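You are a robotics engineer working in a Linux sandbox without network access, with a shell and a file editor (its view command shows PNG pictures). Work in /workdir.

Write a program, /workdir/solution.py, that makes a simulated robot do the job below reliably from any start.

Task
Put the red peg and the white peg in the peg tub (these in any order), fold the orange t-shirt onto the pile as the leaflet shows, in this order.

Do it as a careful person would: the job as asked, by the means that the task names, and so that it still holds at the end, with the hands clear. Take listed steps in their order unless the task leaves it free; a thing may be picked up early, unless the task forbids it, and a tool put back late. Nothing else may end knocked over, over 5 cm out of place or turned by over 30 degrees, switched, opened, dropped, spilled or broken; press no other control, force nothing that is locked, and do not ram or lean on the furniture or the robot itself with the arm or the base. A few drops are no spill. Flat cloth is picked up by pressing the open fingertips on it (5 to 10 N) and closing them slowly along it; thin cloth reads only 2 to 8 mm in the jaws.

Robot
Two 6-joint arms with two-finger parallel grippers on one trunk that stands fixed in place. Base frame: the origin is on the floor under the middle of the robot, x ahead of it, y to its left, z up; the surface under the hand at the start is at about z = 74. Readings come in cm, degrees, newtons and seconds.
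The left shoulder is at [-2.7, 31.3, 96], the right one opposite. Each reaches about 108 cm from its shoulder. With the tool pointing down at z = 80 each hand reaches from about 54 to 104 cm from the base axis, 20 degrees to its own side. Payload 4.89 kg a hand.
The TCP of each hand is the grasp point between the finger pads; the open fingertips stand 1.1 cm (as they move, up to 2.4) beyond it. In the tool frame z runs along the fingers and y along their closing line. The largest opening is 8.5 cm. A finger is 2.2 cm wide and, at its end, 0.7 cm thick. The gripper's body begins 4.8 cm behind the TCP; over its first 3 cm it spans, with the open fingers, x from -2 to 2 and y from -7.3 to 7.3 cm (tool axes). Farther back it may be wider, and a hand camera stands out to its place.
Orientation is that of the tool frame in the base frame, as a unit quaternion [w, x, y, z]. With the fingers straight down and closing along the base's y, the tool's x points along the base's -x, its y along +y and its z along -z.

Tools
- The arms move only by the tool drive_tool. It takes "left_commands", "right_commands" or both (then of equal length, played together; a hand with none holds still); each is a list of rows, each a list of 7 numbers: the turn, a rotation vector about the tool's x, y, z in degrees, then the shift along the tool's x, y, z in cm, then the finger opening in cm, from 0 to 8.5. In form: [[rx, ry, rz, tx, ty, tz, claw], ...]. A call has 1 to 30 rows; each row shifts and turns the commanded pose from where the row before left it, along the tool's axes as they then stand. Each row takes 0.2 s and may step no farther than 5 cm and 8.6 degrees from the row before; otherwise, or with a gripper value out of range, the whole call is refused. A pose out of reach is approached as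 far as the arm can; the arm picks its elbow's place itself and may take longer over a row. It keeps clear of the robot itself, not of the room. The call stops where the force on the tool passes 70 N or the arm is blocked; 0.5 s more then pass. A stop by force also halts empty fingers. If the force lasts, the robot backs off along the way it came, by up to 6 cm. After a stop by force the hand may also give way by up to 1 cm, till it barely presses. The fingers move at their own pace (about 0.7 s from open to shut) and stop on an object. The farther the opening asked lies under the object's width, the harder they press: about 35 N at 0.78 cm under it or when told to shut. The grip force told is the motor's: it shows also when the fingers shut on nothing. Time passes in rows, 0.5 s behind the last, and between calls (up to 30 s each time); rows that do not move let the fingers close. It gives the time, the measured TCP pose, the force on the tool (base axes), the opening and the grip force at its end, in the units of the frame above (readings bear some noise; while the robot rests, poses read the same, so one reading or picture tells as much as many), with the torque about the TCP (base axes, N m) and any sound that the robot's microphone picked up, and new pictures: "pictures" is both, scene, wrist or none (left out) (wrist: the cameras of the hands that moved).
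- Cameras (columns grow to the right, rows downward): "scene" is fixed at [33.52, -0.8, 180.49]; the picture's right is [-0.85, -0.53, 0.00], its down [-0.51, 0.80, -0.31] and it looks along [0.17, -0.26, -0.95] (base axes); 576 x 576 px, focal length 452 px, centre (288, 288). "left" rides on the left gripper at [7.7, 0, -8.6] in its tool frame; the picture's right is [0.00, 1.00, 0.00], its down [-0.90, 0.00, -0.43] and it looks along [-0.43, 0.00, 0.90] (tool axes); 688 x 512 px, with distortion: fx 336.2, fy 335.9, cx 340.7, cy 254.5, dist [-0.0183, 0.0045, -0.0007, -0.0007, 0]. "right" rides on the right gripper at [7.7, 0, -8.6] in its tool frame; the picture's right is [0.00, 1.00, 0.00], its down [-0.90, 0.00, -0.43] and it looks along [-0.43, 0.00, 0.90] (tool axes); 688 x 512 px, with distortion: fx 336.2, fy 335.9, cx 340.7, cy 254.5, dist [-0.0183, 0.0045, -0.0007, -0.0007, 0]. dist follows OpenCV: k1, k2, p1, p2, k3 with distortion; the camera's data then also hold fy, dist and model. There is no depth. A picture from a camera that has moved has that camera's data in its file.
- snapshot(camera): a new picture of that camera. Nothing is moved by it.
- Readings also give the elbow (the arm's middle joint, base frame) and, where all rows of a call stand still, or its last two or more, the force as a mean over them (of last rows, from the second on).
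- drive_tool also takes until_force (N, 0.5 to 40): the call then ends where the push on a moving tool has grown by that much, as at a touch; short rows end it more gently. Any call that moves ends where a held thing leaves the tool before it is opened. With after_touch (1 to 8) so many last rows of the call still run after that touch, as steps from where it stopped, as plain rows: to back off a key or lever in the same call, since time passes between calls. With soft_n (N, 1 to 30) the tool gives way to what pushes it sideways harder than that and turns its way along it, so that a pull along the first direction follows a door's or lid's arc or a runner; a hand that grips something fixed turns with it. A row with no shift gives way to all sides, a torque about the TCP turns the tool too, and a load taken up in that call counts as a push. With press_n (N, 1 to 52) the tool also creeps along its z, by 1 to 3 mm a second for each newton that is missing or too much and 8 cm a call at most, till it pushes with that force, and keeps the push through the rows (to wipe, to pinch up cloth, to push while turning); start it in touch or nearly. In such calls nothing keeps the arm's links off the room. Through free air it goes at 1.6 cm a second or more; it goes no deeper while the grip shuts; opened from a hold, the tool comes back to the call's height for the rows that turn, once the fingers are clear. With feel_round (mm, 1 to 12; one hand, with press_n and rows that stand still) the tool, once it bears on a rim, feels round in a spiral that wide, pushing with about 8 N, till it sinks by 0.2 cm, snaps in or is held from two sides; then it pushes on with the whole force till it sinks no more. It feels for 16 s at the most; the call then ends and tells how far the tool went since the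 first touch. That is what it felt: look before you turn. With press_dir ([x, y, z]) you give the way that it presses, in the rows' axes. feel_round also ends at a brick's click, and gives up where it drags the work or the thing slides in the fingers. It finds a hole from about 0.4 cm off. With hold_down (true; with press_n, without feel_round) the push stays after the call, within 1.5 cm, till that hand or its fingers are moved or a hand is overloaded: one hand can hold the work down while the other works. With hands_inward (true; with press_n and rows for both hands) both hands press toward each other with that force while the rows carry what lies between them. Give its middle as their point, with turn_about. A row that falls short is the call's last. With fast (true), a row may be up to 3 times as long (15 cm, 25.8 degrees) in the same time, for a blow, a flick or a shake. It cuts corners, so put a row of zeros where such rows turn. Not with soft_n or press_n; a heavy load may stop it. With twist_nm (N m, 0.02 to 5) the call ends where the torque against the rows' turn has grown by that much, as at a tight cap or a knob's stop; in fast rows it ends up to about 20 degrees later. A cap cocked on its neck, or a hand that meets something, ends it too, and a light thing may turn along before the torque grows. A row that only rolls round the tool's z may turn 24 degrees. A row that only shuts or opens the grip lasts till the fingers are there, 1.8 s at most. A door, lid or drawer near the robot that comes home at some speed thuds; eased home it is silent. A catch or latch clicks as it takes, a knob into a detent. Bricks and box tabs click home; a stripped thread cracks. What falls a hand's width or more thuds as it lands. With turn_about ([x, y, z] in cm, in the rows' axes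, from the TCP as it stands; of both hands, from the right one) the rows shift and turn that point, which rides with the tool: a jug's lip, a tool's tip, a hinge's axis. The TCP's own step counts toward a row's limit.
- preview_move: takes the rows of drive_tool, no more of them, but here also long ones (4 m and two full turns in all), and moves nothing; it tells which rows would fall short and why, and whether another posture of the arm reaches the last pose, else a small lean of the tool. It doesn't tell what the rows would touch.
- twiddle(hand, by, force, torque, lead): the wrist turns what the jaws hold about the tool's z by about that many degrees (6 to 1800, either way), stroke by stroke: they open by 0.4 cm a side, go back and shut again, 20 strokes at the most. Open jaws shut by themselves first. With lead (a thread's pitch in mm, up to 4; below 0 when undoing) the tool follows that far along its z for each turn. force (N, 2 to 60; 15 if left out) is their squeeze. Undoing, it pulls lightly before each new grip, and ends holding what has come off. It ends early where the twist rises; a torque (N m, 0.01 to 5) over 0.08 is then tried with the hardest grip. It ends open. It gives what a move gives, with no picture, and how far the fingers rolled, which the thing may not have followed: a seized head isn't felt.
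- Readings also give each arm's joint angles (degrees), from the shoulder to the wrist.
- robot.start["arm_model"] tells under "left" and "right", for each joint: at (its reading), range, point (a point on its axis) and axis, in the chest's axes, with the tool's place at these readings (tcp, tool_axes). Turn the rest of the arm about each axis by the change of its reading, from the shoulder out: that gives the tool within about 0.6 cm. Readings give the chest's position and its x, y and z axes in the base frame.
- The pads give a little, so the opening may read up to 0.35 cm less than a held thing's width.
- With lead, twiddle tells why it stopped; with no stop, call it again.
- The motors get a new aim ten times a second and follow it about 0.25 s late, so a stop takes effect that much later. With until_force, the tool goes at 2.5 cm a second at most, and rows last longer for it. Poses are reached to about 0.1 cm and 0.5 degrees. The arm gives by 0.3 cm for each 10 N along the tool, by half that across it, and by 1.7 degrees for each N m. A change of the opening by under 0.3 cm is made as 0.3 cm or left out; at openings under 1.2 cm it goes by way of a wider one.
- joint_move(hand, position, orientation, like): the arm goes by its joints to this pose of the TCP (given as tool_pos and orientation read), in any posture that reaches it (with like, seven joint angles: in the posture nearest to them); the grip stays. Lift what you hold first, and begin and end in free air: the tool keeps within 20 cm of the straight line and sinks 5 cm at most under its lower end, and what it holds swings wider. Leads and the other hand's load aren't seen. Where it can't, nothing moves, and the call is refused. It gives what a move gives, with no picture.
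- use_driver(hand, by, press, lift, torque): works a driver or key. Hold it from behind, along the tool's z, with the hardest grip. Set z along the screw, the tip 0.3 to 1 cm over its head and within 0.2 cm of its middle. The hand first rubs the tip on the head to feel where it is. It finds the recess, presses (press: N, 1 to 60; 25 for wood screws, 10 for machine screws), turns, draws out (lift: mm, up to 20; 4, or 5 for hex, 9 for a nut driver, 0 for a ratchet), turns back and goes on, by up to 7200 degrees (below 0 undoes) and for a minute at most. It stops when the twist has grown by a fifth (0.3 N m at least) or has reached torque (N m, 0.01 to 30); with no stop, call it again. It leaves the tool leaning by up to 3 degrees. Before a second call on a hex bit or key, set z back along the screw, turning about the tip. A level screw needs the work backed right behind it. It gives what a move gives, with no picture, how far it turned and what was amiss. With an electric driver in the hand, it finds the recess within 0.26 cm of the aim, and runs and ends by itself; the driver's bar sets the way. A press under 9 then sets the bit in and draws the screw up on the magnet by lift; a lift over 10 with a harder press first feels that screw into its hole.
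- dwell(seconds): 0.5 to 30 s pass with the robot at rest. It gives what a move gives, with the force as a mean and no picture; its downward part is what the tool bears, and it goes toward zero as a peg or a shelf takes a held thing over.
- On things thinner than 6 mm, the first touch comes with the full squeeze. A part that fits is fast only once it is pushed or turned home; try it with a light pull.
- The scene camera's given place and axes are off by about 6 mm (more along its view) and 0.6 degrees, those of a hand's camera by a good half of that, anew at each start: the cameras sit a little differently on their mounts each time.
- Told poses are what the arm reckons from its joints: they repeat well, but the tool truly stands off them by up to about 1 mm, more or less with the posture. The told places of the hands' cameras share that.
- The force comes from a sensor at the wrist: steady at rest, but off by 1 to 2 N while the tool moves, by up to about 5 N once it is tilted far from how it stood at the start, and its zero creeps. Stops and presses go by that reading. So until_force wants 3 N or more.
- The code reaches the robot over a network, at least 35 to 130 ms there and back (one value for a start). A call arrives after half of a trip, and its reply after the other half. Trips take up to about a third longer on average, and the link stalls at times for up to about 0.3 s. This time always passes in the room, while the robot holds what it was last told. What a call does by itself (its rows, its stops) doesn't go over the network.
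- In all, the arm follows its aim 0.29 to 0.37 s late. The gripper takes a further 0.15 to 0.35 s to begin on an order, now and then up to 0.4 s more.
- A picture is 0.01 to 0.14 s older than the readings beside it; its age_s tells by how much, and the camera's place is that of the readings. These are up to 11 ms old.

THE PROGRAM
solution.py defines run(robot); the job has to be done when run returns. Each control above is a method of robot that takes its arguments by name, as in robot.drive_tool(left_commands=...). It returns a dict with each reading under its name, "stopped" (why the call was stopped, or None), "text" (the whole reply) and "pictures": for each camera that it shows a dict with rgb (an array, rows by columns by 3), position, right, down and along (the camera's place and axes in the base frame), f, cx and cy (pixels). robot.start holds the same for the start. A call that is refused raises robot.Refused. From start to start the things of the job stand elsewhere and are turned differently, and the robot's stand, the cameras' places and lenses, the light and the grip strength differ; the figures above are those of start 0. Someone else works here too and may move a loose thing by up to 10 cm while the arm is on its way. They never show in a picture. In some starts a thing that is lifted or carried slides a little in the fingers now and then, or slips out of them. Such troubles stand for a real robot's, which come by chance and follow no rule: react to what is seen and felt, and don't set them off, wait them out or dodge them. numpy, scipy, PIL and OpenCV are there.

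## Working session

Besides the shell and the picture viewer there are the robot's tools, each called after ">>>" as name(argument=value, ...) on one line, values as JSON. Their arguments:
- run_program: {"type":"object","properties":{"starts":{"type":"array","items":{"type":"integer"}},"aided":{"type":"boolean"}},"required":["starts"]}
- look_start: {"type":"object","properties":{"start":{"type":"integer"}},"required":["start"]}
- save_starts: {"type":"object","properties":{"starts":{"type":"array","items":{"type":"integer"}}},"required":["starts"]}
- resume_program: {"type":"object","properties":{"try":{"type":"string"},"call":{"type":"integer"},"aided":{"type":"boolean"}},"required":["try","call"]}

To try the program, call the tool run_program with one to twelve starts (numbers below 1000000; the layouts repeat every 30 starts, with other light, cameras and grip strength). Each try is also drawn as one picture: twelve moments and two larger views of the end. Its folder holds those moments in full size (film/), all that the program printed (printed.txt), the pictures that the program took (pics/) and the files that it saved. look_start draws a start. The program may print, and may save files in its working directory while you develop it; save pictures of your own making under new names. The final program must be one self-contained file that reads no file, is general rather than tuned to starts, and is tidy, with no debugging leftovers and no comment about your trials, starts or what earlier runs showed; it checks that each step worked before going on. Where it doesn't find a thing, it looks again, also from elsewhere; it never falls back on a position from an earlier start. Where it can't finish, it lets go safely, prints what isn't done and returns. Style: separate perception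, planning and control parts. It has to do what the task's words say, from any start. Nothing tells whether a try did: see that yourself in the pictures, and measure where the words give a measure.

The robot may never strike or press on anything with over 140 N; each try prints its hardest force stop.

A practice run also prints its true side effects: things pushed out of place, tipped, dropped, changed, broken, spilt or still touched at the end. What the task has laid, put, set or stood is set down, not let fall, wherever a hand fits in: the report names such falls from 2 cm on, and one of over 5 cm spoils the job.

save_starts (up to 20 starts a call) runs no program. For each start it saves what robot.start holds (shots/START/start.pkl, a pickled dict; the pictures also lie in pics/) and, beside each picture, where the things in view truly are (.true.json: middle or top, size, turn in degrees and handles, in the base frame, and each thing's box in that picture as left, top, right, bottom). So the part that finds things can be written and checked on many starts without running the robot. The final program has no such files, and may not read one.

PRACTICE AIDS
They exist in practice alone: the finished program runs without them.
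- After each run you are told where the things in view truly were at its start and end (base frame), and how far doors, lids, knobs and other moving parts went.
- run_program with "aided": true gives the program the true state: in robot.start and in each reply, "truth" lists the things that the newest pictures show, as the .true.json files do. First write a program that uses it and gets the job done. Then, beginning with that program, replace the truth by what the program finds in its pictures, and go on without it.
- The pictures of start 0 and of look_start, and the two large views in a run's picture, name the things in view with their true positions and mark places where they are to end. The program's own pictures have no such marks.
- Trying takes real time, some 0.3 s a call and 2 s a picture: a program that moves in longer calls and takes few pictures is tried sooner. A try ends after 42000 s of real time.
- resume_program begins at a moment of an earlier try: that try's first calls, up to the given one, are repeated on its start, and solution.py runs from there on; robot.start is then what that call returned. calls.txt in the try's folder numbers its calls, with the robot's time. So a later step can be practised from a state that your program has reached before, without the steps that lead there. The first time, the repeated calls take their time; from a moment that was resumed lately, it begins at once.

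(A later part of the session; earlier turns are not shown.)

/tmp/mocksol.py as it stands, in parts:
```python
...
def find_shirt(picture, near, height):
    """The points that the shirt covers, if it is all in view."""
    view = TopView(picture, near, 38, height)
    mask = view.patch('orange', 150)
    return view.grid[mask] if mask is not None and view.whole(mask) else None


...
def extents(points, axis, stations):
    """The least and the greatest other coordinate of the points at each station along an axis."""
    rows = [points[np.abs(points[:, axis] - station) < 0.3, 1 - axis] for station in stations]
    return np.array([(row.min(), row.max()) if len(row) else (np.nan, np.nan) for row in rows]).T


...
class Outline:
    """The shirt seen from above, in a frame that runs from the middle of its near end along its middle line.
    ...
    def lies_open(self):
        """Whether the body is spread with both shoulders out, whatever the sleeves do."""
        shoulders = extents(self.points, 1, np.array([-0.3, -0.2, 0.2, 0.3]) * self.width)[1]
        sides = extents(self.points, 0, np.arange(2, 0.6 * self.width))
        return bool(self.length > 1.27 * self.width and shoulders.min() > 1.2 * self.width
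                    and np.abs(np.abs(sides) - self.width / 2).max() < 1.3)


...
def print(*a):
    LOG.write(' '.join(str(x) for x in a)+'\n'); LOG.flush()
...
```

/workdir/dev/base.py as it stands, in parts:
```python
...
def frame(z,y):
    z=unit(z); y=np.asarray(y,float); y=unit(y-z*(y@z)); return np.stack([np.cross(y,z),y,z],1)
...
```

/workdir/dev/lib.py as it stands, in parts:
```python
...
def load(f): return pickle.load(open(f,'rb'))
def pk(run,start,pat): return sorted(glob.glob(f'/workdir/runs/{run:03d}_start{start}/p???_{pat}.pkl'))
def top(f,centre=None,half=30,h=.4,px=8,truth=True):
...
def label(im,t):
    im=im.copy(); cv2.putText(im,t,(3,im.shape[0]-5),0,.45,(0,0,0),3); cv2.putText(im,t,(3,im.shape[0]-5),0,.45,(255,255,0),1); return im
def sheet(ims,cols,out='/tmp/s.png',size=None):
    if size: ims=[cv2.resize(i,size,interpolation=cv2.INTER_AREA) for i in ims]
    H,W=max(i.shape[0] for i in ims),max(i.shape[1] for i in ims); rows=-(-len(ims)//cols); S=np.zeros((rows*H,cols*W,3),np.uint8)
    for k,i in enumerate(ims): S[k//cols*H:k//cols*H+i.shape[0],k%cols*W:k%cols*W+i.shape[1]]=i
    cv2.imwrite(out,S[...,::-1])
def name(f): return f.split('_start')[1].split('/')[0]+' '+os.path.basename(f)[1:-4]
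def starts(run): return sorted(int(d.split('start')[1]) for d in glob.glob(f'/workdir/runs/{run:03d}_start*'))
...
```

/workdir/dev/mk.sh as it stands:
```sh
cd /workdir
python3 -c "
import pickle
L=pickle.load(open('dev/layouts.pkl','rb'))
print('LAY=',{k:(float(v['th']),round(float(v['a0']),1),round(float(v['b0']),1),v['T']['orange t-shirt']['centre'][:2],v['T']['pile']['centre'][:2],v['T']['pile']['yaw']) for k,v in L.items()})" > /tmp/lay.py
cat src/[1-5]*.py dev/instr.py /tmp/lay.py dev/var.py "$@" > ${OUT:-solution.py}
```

View /tmp/s.png

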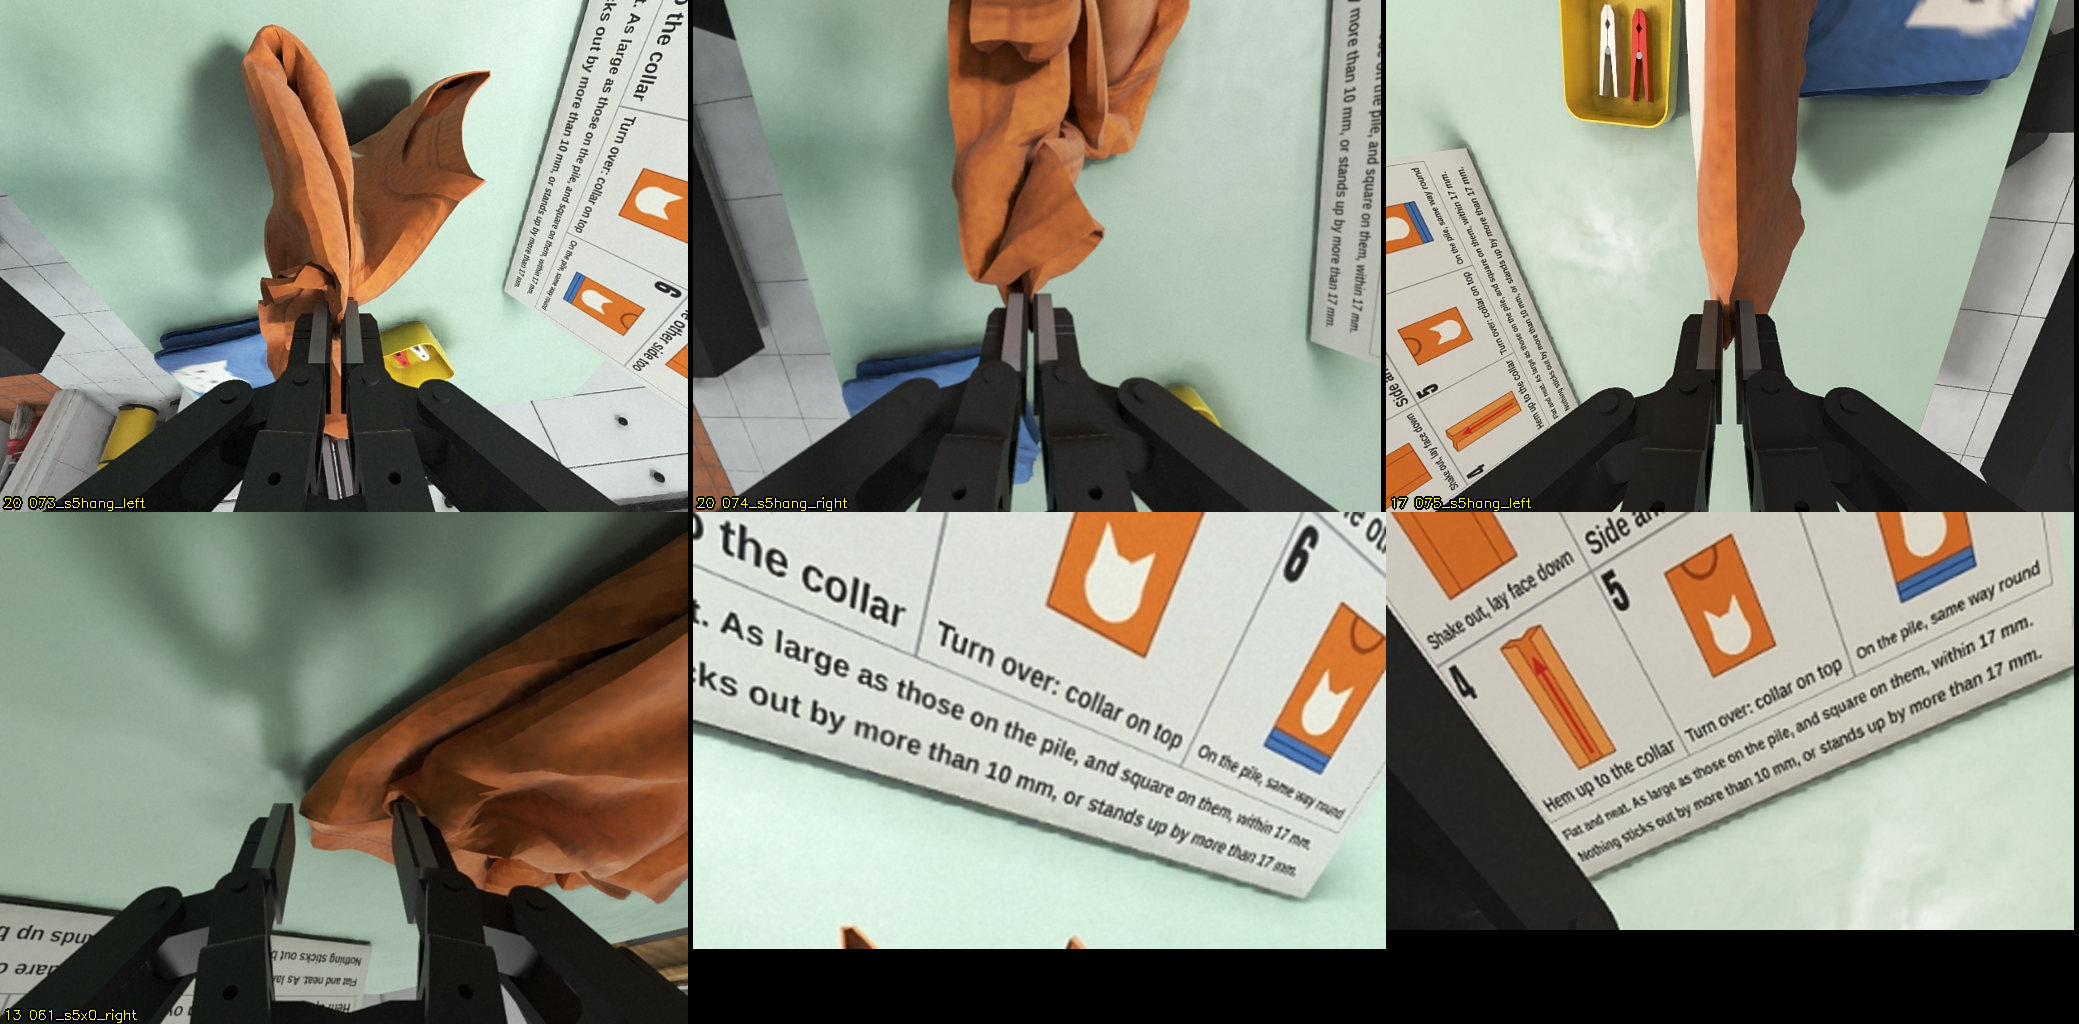

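```bash
cd /workdir; cat > /tmp/a.py <<'E'
from lib import *
ims=[]
for s in (6,12,20,0,4,13,17):
    for f in pk(10,s,'s2_*')[1:]:
        p=load(f); pts=find_shirt(p,np.array([22,25]),.4)
        if pts is None: print(name(f),None); continue
        try: o=Outline(pts,0,22.5)
        except Trouble: continue
        sh=extents(o.points,1,np.array([-.3,-.2,.2,.3])*o.width)[1]; sd=extents(o.points,0,np.arange(2,.6*o.width))
        print(name(f),o.lies_open(),round(o.width,1),round(o.length,1),sh.round(1),np.abs(np.abs(sd)-o.width/2).max().round(1),round(o.frame.angle,1))
        if s in (6,12): ims.append(label(top(f,centre=(24,25),half=25,px=7),name(f)))
sheet(ims,4)
L=pickle.load(open('dev/layouts.pkl','rb'))
print(L[0].keys())
E
dev/py /tmp/a.py; cat dev/mock2.py; cat dev/mockall.sh; sed -n 1,36p dev/layouts.py
```

```text
6 034_s2_left False 30.8 39.2 [22.9 20.9 18.  39.2] 0.4 0.3
6 041_s2_left True 31.0 42.0 [39.4 41.1 41.4 39.7] 0.2 -1.6
12 031_s2_left False 31.2 41.4 [37.8 38.8 40.2 39. ] 1.4 0.2
12 038_s2_left False 30.9 40.8 [36.1 39.5 40.  39.4] 0.6 3.3
12 045_s2_left True 30.8 40.9 [37.6 40.7 39.6 38.9] 0.7 1.5
20 031_s2_right False 36.0 19.2 [17.2 12.  18.6 19.2] nan -0.0
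20 038_s2_right True 31.6 42.8 [39.9 41.2 41.9 40.4] 0.7 -5.4
0 031_s2_right True 32.0 43.2 [40.2 41.6 42.8 41.2] 0.2 0.2
4 031_s2_left True 31.6 42.3 [39.9 41.2 41.9 40.5] 0.1 -0.6
13 031_s2_right True 32.0 42.2 [39.5 41.5 40.7 39.7] 0.3 -0.6
17 031_s2_left True 32.0 43.9 [41.4 42.7 43.7 42. ] 0.2 -1.9
dict_keys(['th', 'u', 'v', 'a0', 'b0', 'T'])
"kinematic mock with drawn pictures"
import sys,pickle,json,numpy as np,os,cv2,time
sys.path.insert(0,'/workdir/dev')
from scipy.spatial.transform import Rotation as Rot
from ortho import project
import arm
LL=pickle.load(open('/workdir/dev/layouts.pkl','rb'))
HALF=[(0,15.75),(24.7,15.75),(24.3,19.7),(32.3,23.3),(38.2,13),(42,4.3),(40.7,0)]
STRIP=[(0,9.4),(39.5,9.4),(42,4.3),(40.7,0)]
def sym(h,g=None): return np.array(h+[(a,-b) for a,b in (g or h)[::-1]],float)
class Mock:
    class Refused(Exception): pass
    def __init__(s,i,M):
        s.start=pickle.load(open(f'/workdir/shots/{i}/start.pkl','rb')); s.l=l=LL[i%30]; T=l['T']; s.M=M; s.i=i; s.st=dict(s.start); Frame=M['Frame']
        s.F=Frame(l['u']*l['a0']+l['v']*l['b0'],l['th']); fr=lambda o,d=0:Frame(np.array(o['centre'][:2]),o['yaw']+d)
        s.pile=fr(T['pile'],90); s.tub=fr(T['peg tub']) if 'peg tub' in T else Frame(s.F.outer([42,-4]),l['th']-95)
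        s.pegs={c:[fr(T[c+' peg']) if c+' peg' in T else Frame(s.pile.outer([d,0]),s.pile.angle+80),5.5] for c,d in (('red',-3),('white',4))}
        A,B=[np.array(c[:2]) for c in T['orange t-shirt']['own_corners'][2:]]; d=(A-B)/20.5; n=np.array([-d[1],d[0]])
        s.shirt=np.array([A+2*d+n,A+2*d-n,(A+B)/2-9*n,B-2*d-n,B-2*d+n,(A+B)/2+9*n]); s.z=.8; s.sides=[HALF,HALF]
    def preview_move(s,**k): return dict(text='every row is in reach')
    def planned(s,p,job): s.job=job
    def done(s,p,H):
        M=s.M; tag=M['SHORT'].get(M['TAG'][0],M['TAG'][0]); R=p.move.result; out=lambda q:H.frame.outer(R.outer(q)); s.z=.5
        if tag=='peg':
            h,=p.move.holds; c=min(s.pegs,key=lambda c:np.linalg.norm(s.pegs[c][0].origin-H.frame.outer(p.move.holds[h].point)))
            s.pegs[c]=[M['Frame'](out([0,0]),s.tub.angle),1.7]; s.z=.8
        elif tag=='s1':
            if 'spread' in p.legs: s.shirt=out(sym([(1.5,15.5),(0,14.5),(1,0)][::-1]+[(11,16),(16,22),(18,20),(17,0)]))
            else: s.shirt=s.shirt-s.shirt.mean(0)+out([0,0])
        elif tag=='s2': s.shirt=out(sym(HALF))
        elif tag=='s3':
            P=[R.local(k.point) for k in p.move.holds.values()]; side=int(s.sides[1] is not HALF and not getattr(s,'part',0)==-1)
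            k=0 if side else 1
            if len(P)==1 and P[0][0]<8: s.sides[k]=[(0,9.4),(10,9.4),(22,15),(24.3,17.7),(32.3,21.3),(38.2,13),(42,4.3),(40.7,0)]; s.part=-1 if k else 1
            else: s.sides[k]=STRIP; s.part=0
            s.shirt=out(sym(*s.sides))
        elif tag=='s4': s.shirt=out(sym([(0,9.6),(20,9.6),(22.5,4.3),(21.2,0)])); s.z=1.3
        elif tag in('spin','s5'): s.shirt=out(sym([(0,9.6),(20,9.6),(22.5,4.3),(21.2,0)])); s.z=1.4 if tag=='spin' else 5.7
    def drive_tool(s,**k):
        s.st=dict(s.st); n=0; M=s.M; tr={}
        for h in ('left','right'):
            q=s.st[h+'_orientation']; p=np.array(s.st[h+'_tool_pos']);R=Rot.from_quat([*q[1:],q[0]]).as_matrix(); m=3 if k.get('fast') else 1
            rows=k.get(h+'_commands') or [[0]*6+[s.st[h+'_width']]]*len(k.get('left_commands') or k['right_commands']); n=len(rows); assert 1<=n<=30; tr[h]=[]
            for r in rows:
                assert np.linalg.norm(r[:3])<=8.6*m and np.linalg.norm(r[3:6])<=5*m and 0<=r[6]<=8.5,r
                p=p+R@r[3:6];R=R@Rot.from_rotvec(r[:3],degrees=True).as_matrix(); tr[h].append((p,R))
            q=Rot.from_matrix(R).as_quat(); s.st[h+'_tool_pos']=p.round(2).tolist(); s.st[h+'_orientation']=[q[3],*q[:3]]; s.st[h+'_width']=1.8 if r[6]==.8 else max(.4,r[6])
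        for a,b in zip(tr['left'],tr['right']):
            A,B=arm.chain('left',*a),arm.chain('right',*b); g=arm.gap(A,B) if np.linalg.norm(a[0]-b[0])<45 else (99,)
            if g[0]<.8 or max(A['D'],B['D'])>81.2 or min(A['D'],B['D'])<19 or max(abs(A['roll']),abs(B['roll']))>172: print('  layout',s.i,M['TAG'][0],'t',round(s.st['time'],1),'gap',np.round(g,1),[(round(c['D'],1),round(c['roll'])) for c in (A,B)]); break
        s.st['time']+=n*.2+.6; s.st['stopped']=None; s.st['text']=''
        return s.st
    def snapshot(s,camera):
        p=dict(s.start['pictures'][camera]); M=s.M
        if camera!='scene':
            q=s.st[camera+'_orientation']; R=Rot.from_quat([*q[1:],q[0]]).as_matrix()
            p.update(position=np.array(s.st[camera+'_tool_pos'])+R@[7.7,0,-8.6],right=R[:,1],down=R@[-.9026,0,-.4306],along=R@[-.4306,0,.9026])
        im=np.full_like(p['rgb'],(170,170,170)); q={k:v for k,v in p.items() if k!='dist'}
        def draw(poly,z,col):
            P=np.column_stack([poly,[74+z]*len(poly)]); P=np.concatenate([np.linspace(a,b,30) for a,b in zip(P,np.roll(P,-1,0))])
            P=P[(P-p['position'])@np.array(p['along'])>3]
            if len(P): cv2.fillPoly(im,[np.int32(project(q,P)*8)],col,cv2.LINE_AA,3)
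        box=lambda a,b:np.array([[a,b],[a,-b],[-a,-b],[-a,b]])
        draw(s.F.outer(box(42,65)+[42,20]),0,(160,190,160)); draw(s.pile.outer(box(10.65,8.9)),4.2,(50,90,170)); draw(s.tub.outer(box(7,5.5)),5,(220,190,40))
        draw(s.shirt,s.z,(220,120,50))
        for c,(f,z) in s.pegs.items(): draw(f.outer(M['PEG_OUTLINE']),z,(200,40,40) if c=='red' else (240,240,235))
        p['rgb']=im
        if os.environ.get('PICS'): cv2.imwrite(f"m{M['NPIC'][0]+1:03d}.png",im[...,::-1])
        return dict(s.st,pictures={camera:p})
for i in sys.argv[1:]:
    os.makedirs(f'/tmp/mock/{i}',exist_ok=True); os.chdir(f'/tmp/mock/{i}'); t=time.time()
    M={'__name__':'__main__'}; exec(compile(open('/tmp/mocksol.py').read(),'/tmp/mocksol.py','exec'),M); M['V'].update(eval(os.environ.get('V','{}')))
    m=Mock(int(i),M); M['MOCK'].append(m); M['run'](m); log=open('log.txt').read().splitlines()
    plans=' '.join(w[1]+':'+(w[4]+('/'+w[6] if float(w[6]) else '') if w[3]=='cost' else 'NONE')+(f'({w[-1]})' if float(w[-1][:-1])>8 else '') for w in (l.split() for l in log if l.startswith('   plan')))
    print(i,'t',round(m.st['time']),'cpu',round(time.time()-t),plans,*['\n     '+l for l in log if not l.startswith((' ','MEAS','PILE','PEG','LAYOUT','END'))],*(['\n'+l for l in log[-8:]] if any('Traceback' in l for l in log) else []),flush=True)
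cd /workdir; OUT=/tmp/mocksol.py bash dev/mk.sh
printf '%s\n' "$@" | OMP_NUM_THREADS=1 xargs -P2 -n1 python3 -W ignore dev/mock2.py 2>&1 | cut -c1-260
import sys;sys.path.insert(0,'/workdir/dev')
from ortho import *
import glob
def things(i):
    T={}
    for j in (i,i+30):
      for f in glob.glob(f'/workdir/shots/{j}/pics/*.true.json'):
        for o in json.load(open(f))['things']:
            if 'centre' in o:
                n=o['name']
                if n.startswith('folded'): n='pile' if o['centre'][2]>76 else 'pile0'
                T[n]=o
    return T
if __name__=='__main__':
  out={}
  for i in range(30):
    s=pickle.load(open(f'/workdir/shots/{i}/start.pkl','rb')); T=things(i)
    o=ortho(s['pictures']['scene'],0,170,-110,110,0.25)
    hsv=cv2.cvtColor(cv2.GaussianBlur(o,(5,5),0),cv2.COLOR_RGB2HSV).astype(int); f=cv2.GaussianBlur(o,(5,5),0).astype(float)
    g=(f[...,1]-np.maximum(f[...,0],f[...,2]))/(f.sum(-1)+1)*3
    m=cv2.morphologyEx((g>0.05).astype(np.uint8),cv2.MORPH_OPEN,np.ones((7,7)))
    n,l,st,_=cv2.connectedComponentsWithStats(m); m=(l==1+np.argmax(st[1:,4]))
    r,c=np.nonzero(m); P=np.stack([170-r*.25,110-c*.25],1)
    H=cv2.convexHull(P.astype(np.float32))[:,0]; pc=np.array(T['pile']['centre'][:2])
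    best=None
    for th in np.arange(-70,20,.25):
        u=np.array([np.cos(np.radians(th)),np.sin(np.radians(th))]); v=np.array([-u[1],u[0]])
        a0=(H@u).min()
        if not 10<pc@u-a0<20: continue
        sc=((P@u-a0)<1.5).sum()
        if best is None or sc>best[0]: best=(sc,th,u,v,a0)
    _,th,u,v,a0=best; b0=pc@v+10
    F=lambda p:np.array([np.array(p[:2])@u-a0,np.array(p[:2])@v-b0]).round(0)
    out[i]=dict(th=th,u=u,v=v,a0=a0,b0=b0,T=T)
    print(i,th,'L',F([6,42]),'R',F([6,-42]),'pile',F(pc),T['pile']['yaw']+90-th,'heap',F(T['orange t-shirt']['centre']),'tub',F(T['peg tub']['centre']) if 'peg tub' in T else None,'leaf',F(T['leaflet']['centre']) if 'leaflet' in T else None,'b',int((P@v).min()-b0),int((P@v).max()-b0),'a',int((P@u).max()-a0))
  pickle.dump(out,open('/workdir/dev/layouts.pkl','wb'))
```

View /tmp/s.png

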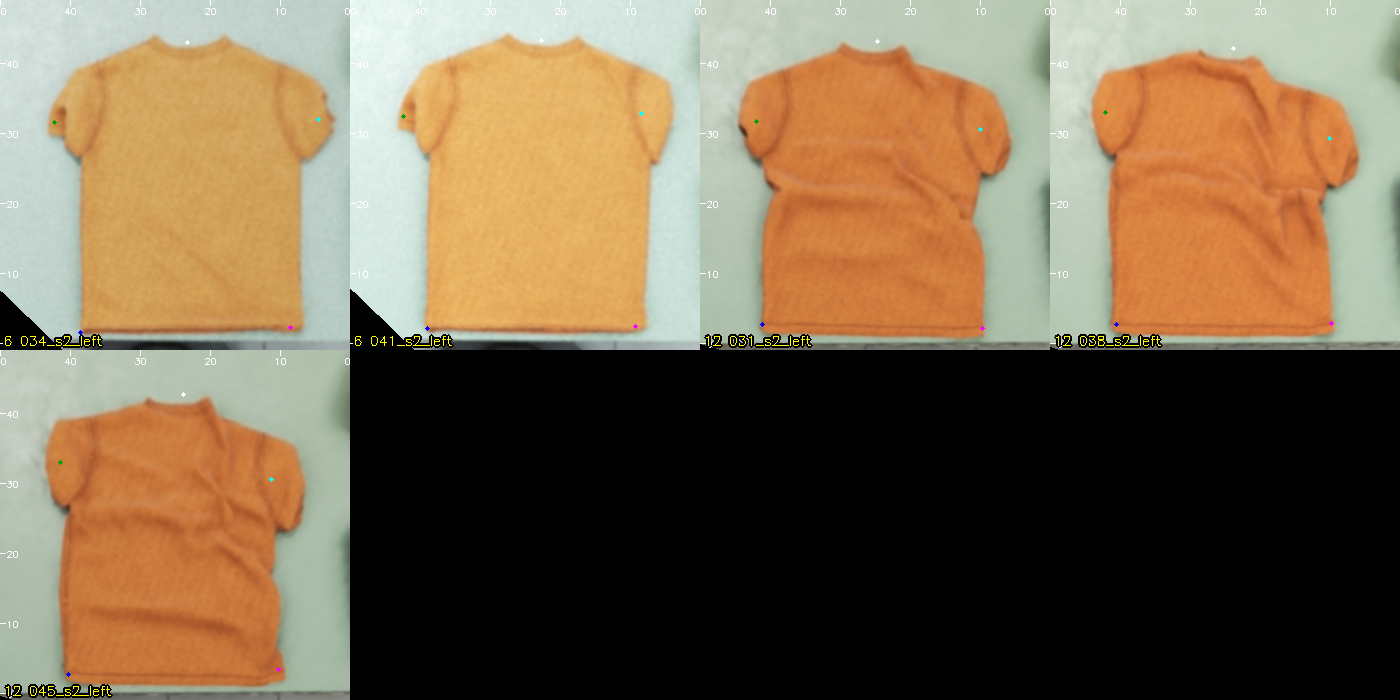

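```bash
cd /workdir; cat > /tmp/a.py <<'E'
from lib import *
rows=[]
def stats(p,tag):
    hsv=cv2.cvtColor(cv2.GaussianBlur(np.float32(p['rgb'])/255,(0,0),1),cv2.COLOR_RGB2HSV); H,S,Vv=cv2.split(hsv)
    m=(S>.35)&(Vv>.2)&(H<75)&(H>8); m=cv2.erode(m.astype(np.uint8),np.ones((5,5)))>0
    n,l,st,_=cv2.connectedComponentsWithStats(m.astype(np.uint8)); o=np.argsort(-st[1:,4])[:2]+1
    t=(S<.35)&(H>70)&(H<200)&(Vv>.4)
    print(tag,*[f"n={st[k,4]} H={np.percentile(H[l==k],[2,50,98]).round().astype(int)} S={np.percentile(S[l==k],[2,50]).round(2)}" for k in o],'table',np.median(p['rgb'][t],0))
for s in starts(10):
    seen=set()
    for f in pk(10,s,'s[123]_*')[::-1]:
        c=f.split('_')[-1]
        if c in seen: continue
        seen.add(c); stats(load(f),name(f))
E
dev/py /tmp/a.py
```

```text
0 047_s3_right n=19300 H=[21 27 29] S=[0.66 0.7 ] n=3060 H=[16 45 52] S=[0.59 0.81] table [186. 202. 182.]
0 015_s1_left n=13604 H=[20 26 30] S=[0.61 0.7 ] n=3686 H=[17 46 53] S=[0.57 0.82] table [162. 174. 155.]
1 045_s2_left n=23260 H=[22 24 25] S=[0.68 0.73] n=4899 H=[22 32 36] S=[0.4  0.49] table [175. 196. 166.]
1 016_s1_right n=10558 H=[21 23 26] S=[0.6  0.72] n=8248 H=[11 34 38] S=[0.39 0.49] table [157. 173. 153.]
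2 048_s2_left n=18544 H=[20 22 24] S=[0.6  0.72] n=5355 H=[20 32 37] S=[0.41 0.5 ] table [159. 177. 153.]
2 019_s1_right n=10071 H=[20 22 24] S=[0.6  0.73] n=7268 H=[10 31 36] S=[0.4  0.51] table [160. 176. 152.]
4 047_s3_left n=17603 H=[21 27 30] S=[0.63 0.67] n=1515 H=[15 45 51] S=[0.59 0.78] table [219. 231. 213.]
4 016_s1_right n=13115 H=[19 23 28] S=[0.58 0.67] n=6766 H=[25 46 62] S=[0.47 0.8 ] table [131. 146. 139.]
6 057_s3_left n=17906 H=[26 34 37] S=[0.52 0.59] n=1325 H=[16 50 57] S=[0.53 0.74] table [214. 230. 225.]
6 019_s1_right n=13373 H=[21 27 33] S=[0.53 0.64] n=4679 H=[17 50 67] S=[0.46 0.72] table [176. 197. 185.]
10 045_s2_left n=21107 H=[20 24 26] S=[0.62 0.69] n=1330 H=[17 46 60] S=[0.57 0.78] table [175. 193. 184.]
10 016_s1_right n=10549 H=[21 23 28] S=[0.56 0.7 ] n=5185 H=[22 47 60] S=[0.51 0.77] table [188. 205. 183.]
12 061_s3_left n=17727 H=[20 24 27] S=[0.66 0.71] n=1515 H=[14 45 56] S=[0.58 0.8 ] table [157. 172. 155.]
12 016_s1_right n=10359 H=[21 23 29] S=[0.55 0.71] n=6395 H=[ 9 34 36] S=[0.38 0.48] table [171. 185. 168.]
13 047_s3_right n=17070 H=[21 24 26] S=[0.64 0.7 ] n=4217 H=[21 33 40] S=[0.38 0.45] table [162. 181. 166.]
13 015_s1_left n=11347 H=[19 22 25] S=[0.61 0.71] n=1864 H=[24 43 56] S=[0.57 0.8 ] table [163. 178. 160.]
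17 052_s3_left n=22055 H=[20 23 26] S=[0.66 0.7 ] n=2591 H=[16 43 50] S=[0.61 0.79] table [191. 208. 190.]
17 016_s1_right n=9425 H=[20 22 25] S=[0.57 0.69] n=5613 H=[18 44 62] S=[0.48 0.8 ] table [174. 187. 178.]
20 054_s3_right n=20274 H=[21 26 29] S=[0.63 0.67] n=2968 H=[16 47 56] S=[0.56 0.78] table [185. 202. 190.]
20 015_s1_left n=10722 H=[20 24 29] S=[0.57 0.67] n=2360 H=[22 25 26] S=[0.76 0.78] table [198. 214. 205.]
25 055_s2_left n=14880 H=[20 26 28] S=[0.57 0.67] n=2993 H=[18 33 40] S=[0.36 0.43] table [168. 181. 173.]
25 018_s1_right n=9597 H=[19 23 30] S=[0.5  0.66] n=2676 H=[32 35 39] S=[0.39 0.43] table [173. 185. 182.]
29 045_s2_left n=22524 H=[21 24 26] S=[0.65 0.7 ] n=3630 H=[19 32 39] S=[0.37 0.44] table [167. 182. 170.]
29 016_s1_right n=8840 H=[22 25 27] S=[0.5  0.64] n=1424 H=[21 22 24] S=[0.38 0.44] table [143. 172. 171.]
```

```bash
cd /workdir; ls; wc -l src/* dev/*.py dev/*.sh; cat src/10_geometry.py
```

```text
dev
old
pics
runs
shots
solution.py
src
start0
   180 src/10_geometry.py
   288 src/20_perception.py
   249 src/30_routes.py
   210 src/35_moves.py
   127 src/40_control.py
   334 src/50_job.py
    35 dev/arm.py
   115 dev/base.py
    37 dev/chain.py
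    35 dev/chain2.py
    26 dev/col.py
    15 dev/e1.py
    39 dev/e2.py
    65 dev/e3.py
    18 dev/e4.py
   196 dev/e5.py
    13 dev/e6.py
   105 dev/instr.py
    36 dev/layouts.py
    52 dev/lib.py
    25 dev/mock0.py
    48 dev/mock1.py
    75 dev/mock2.py
    14 dev/ortho.py
    19 dev/sheet.py
    12 dev/var.py
     6 dev/mk.sh
     2 dev/mockall.sh
  2376 total
import re
from collections import namedtuple
from dataclasses import dataclass, replace
from itertools import product

import cv2
import numpy as np
from scipy.ndimage import convolve1d
from scipy.spatial.distance import cdist
from scipy.spatial.transform import Rotation

# Lengths are in cm and angles in degrees. Work is planned in the table's frame:
# a runs inward from its near edge, b to the left, h up from its top.

HANDS = ('left', 'right')
SIDE = {'left': 1, 'right': -1}
TABLE_Z = 74.0
UP = np.array([0., 0., 1.])


class Trouble(Exception):
    """A step could not be planned or did not work."""


# ---------------------------------------------------------------- geometry

def unit(v):
    v = np.asarray(v, float)
    return v / np.linalg.norm(v, axis=-1, keepdims=True)


def heading(v):
    return float(np.degrees(np.arctan2(v[1], v[0])))


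def towards(angle):
    return np.array([np.cos(np.radians(angle)), np.sin(np.radians(angle))])


def wrap(angle, period=360):
    return (angle + period / 2) % period - period / 2


@dataclass
class Frame:
    """A level frame: its origin and the heading of its first axis."""
    origin: np.ndarray
    angle: float

    @property
    def axes(self):
        return np.array([towards(self.angle), towards(self.angle + 90)])

    def local(self, points):
        return (np.asarray(points, float) - self.origin) @ self.axes.T

    def outer(self, points):
        return self.origin + np.asarray(points, float) @ self.axes

    def moved(self, shift):
        return Frame(self.origin + shift, self.angle)

    def direction(self, v):
        """A direction of the robot's base frame in this frame."""
        return np.append(self.axes @ np.asarray(v[:2], float), v[2])

    def place(self, p):
        """A point of the robot's base frame in this frame, with its height over the table."""
        return np.append(self.local(p[:2]), p[2] - TABLE_Z)


@dataclass
class Box:
    """Something that stands on the table: its middle and heading, half its length and width, its height."""
    frame: Frame
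    half: np.ndarray
    height: float

    @property
    def corners(self):
        return self.frame.outer(np.array([[1, 1], [1, -1], [-1, -1], [-1, 1]]) * self.half)

    def distance(self, points):
        return np.linalg.norm(np.maximum(0, np.abs(self.frame.local(points)) - self.half), axis=-1)


# ---------------------------------------------------------------- arm model
# A spot is [a, b, h, yaw, lean_a, lean_b]: where the fingertips are, the heading of the
# tool's -x (its camera is behind) and the way and angle by which the fingers lean.

FINGER_TIP = 2.4
FINGER_HALF_WIDTH = 1.1
HAND_CAMERA = np.array([7.7, 0., -8.6])
UPPER_ARM, FOREARM, WRIST_SIDE, WRIST_LINK, TOOL_LENGTH = 42.5, 39.2, 13.4, 10.0, 24.2
LONGEST, SHORTEST, MOST_ROLL, MOST_RISE = 80.8, 20.0, 163.0, 120.0
TRUNK_FRONT, TRUNK_TOP = 18.0, 11.0
# Spheres that cover the gripper: centre in tool axes, and radius.
TOOL_SPHERES = np.array([[0, 0, -26, 4.6], [0, 0, -20, 4.3], [0, 0, -15, 4.3], [0, 0, -10.5, 4.2],
                         [7.3, 0, -10, 2.9], [0, 4.4, -6, 2.2], [0, -4.4, -6, 2.2], [0, 0, -6, 2.2],
                         [0, 0, -2, 2.0], [0, 0, 1, 2.0]])
UPPER_SPHERES, FINGER_SPHERES = 13, 2


def tool_poses(spots):
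    """TCP positions and orientations of spots."""
    spots = np.atleast_2d(spots)
    yaw = np.radians(spots[:, 3])
    c, s, o = np.cos(yaw), np.sin(yaw), np.zeros(len(spots))
    down = np.array([[-c, -s, o], [-s, c, o], [o, o, o - 1]]).transpose(2, 0, 1)
    lean = Rotation.from_rotvec(np.stack([spots[:, 5], -spots[:, 4], o], 1), degrees=True)
    turn = lean.as_matrix() @ down
    clear = FINGER_HALF_WIDTH * np.abs(turn[:, 2, :1])
    return spots[:, :3] - FINGER_TIP * turn[:, :, 2] + clear * UP, turn


def spot_of(position, turn, yaw_near):
    """The spot of a TCP pose, with the yaw that is nearest to yaw_near."""
    along = turn[:, 2]
    level = np.hypot(*along[:2])
    lean = along[:2] / max(level, 1e-9) * np.degrees(np.arctan2(level, -along[2]))
    upright = Rotation.from_rotvec([-lean[1], lean[0], 0], degrees=True).as_matrix() @ turn
    yaw = yaw_near + wrap(heading(-upright[:, 0]) - yaw_near)
    tip = position + FINGER_TIP * along - FINGER_HALF_WIDTH * abs(turn[2, 0]) * UP
    return np.array([*tip, yaw, *lean])


class Arm:
    """Reach and bulk of one arm, in the given frame."""

    def __init__(self, hand, frame):
        self.side = SIDE[hand]
        self.frame = frame
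        self.base = frame.place([6.0, 42.0 * self.side, 96.0])
        self.ahead = -frame.angle

    def bearing(self, point):
        return self.ahead + wrap(heading(np.asarray(point[:2]) - self.base[:2]) - self.ahead)

    def distance(self, point):
        return float(np.linalg.norm(np.asarray(point[:2]) - self.base[:2]))

    def rest(self, outward):
        bearing = self.ahead + outward * self.side
        return np.array([*(self.base[:2] + 52 * towards(bearing)), 38, bearing, 0, 0])

    def posture(self, spots):
        """For each spot: how hard it is on the arm (inf if out of reach), and spheres over the arm."""
        spots = np.atleast_2d(spots)
        tcp, turn = tool_poses(spots)
        wrist3 = tcp - TOOL_LENGTH * turn[:, :, 2]
        out = wrist3 - self.base
        radius = np.hypot(out[:, 0], out[:, 1])
        swing = np.arctan2(out[:, 1], out[:, 0]) + self.side * np.arcsin(np.minimum(1, WRIST_SIDE / radius))
        forward = np.stack([np.cos(swing), np.sin(swing), 0 * swing], 1)
        left = np.cross(UP, forward)
        wrist2 = wrist3 - WRIST_LINK * unit(np.cross(turn[:, :, 2], left))
        wrist1 = wrist2 + self.side * WRIST_SIDE * left
        span = np.linalg.norm(wrist1 - self.base, axis=1)
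        rise = np.arctan2(wrist1[:, 2] - self.base[2], ((wrist1 - self.base) * forward).sum(1)) + np.arccos(
            np.clip((UPPER_ARM ** 2 + span ** 2 - FOREARM ** 2) / (2 * UPPER_ARM * span), -1, 1))
        elbow = self.base + UPPER_ARM * (forward * np.cos(rise)[:, None] + UP * np.sin(rise)[:, None])
        link = (wrist3 - wrist2) / WRIST_LINK
        roll = np.degrees(np.arctan2((turn[:, :, 0] * np.cross(turn[:, :, 2], link)).sum(1),
                                     -(turn[:, :, 0] * link).sum(1)))
        wound = spots[:, 3] - self.ahead - wrap(np.degrees(swing) - self.ahead)
        fine = ((span < LONGEST) & (span > SHORTEST) & (radius > 22) & (rise < np.radians(MOST_RISE))
                & (np.abs(roll) < MOST_ROLL) & (np.abs(wound) < 215) & ((np.abs(wound) < 120) | (wound * roll > 0)))
        strain = (np.maximum(0, span - 78) / 1.5) ** 2 + (np.maximum(0, 28 - np.minimum(span, radius)) / 5) ** 2

        inner = -self.side * 13.8 * left
        links = [(self.base + inner, self.base + 0 * inner, 2, 10.5), (self.base + inner, elbow + inner, 4, 7.5),
                 (elbow, wrist1, 7, 4.4), (wrist1, wrist2, 3, 4.6), (wrist2, (wrist2 + wrist3) / 2, 2, 4.6)]
        centres = [p + (q - p) * t for p, q, count, _ in links for t in np.linspace(0, 1, count)]
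        centres += [tcp + turn @ sphere[:3] for sphere in TOOL_SPHERES]
        centres = np.stack(centres, 1)
        radii = np.array([size for _, _, count, size in links for _ in range(count)] + list(TOOL_SPHERES[:, 3]))
        off_trunk = np.hypot(np.maximum(0, self.frame.outer(centres[:, :, :2])[:, :, 0] - TRUNK_FRONT),
                             np.maximum(0, centres[:, :, 2] - TRUNK_TOP))
        fine &= (off_trunk > radii)[:, UPPER_SPHERES:].all(1)
        return np.where(fine, strain, np.inf), centres, radii
```

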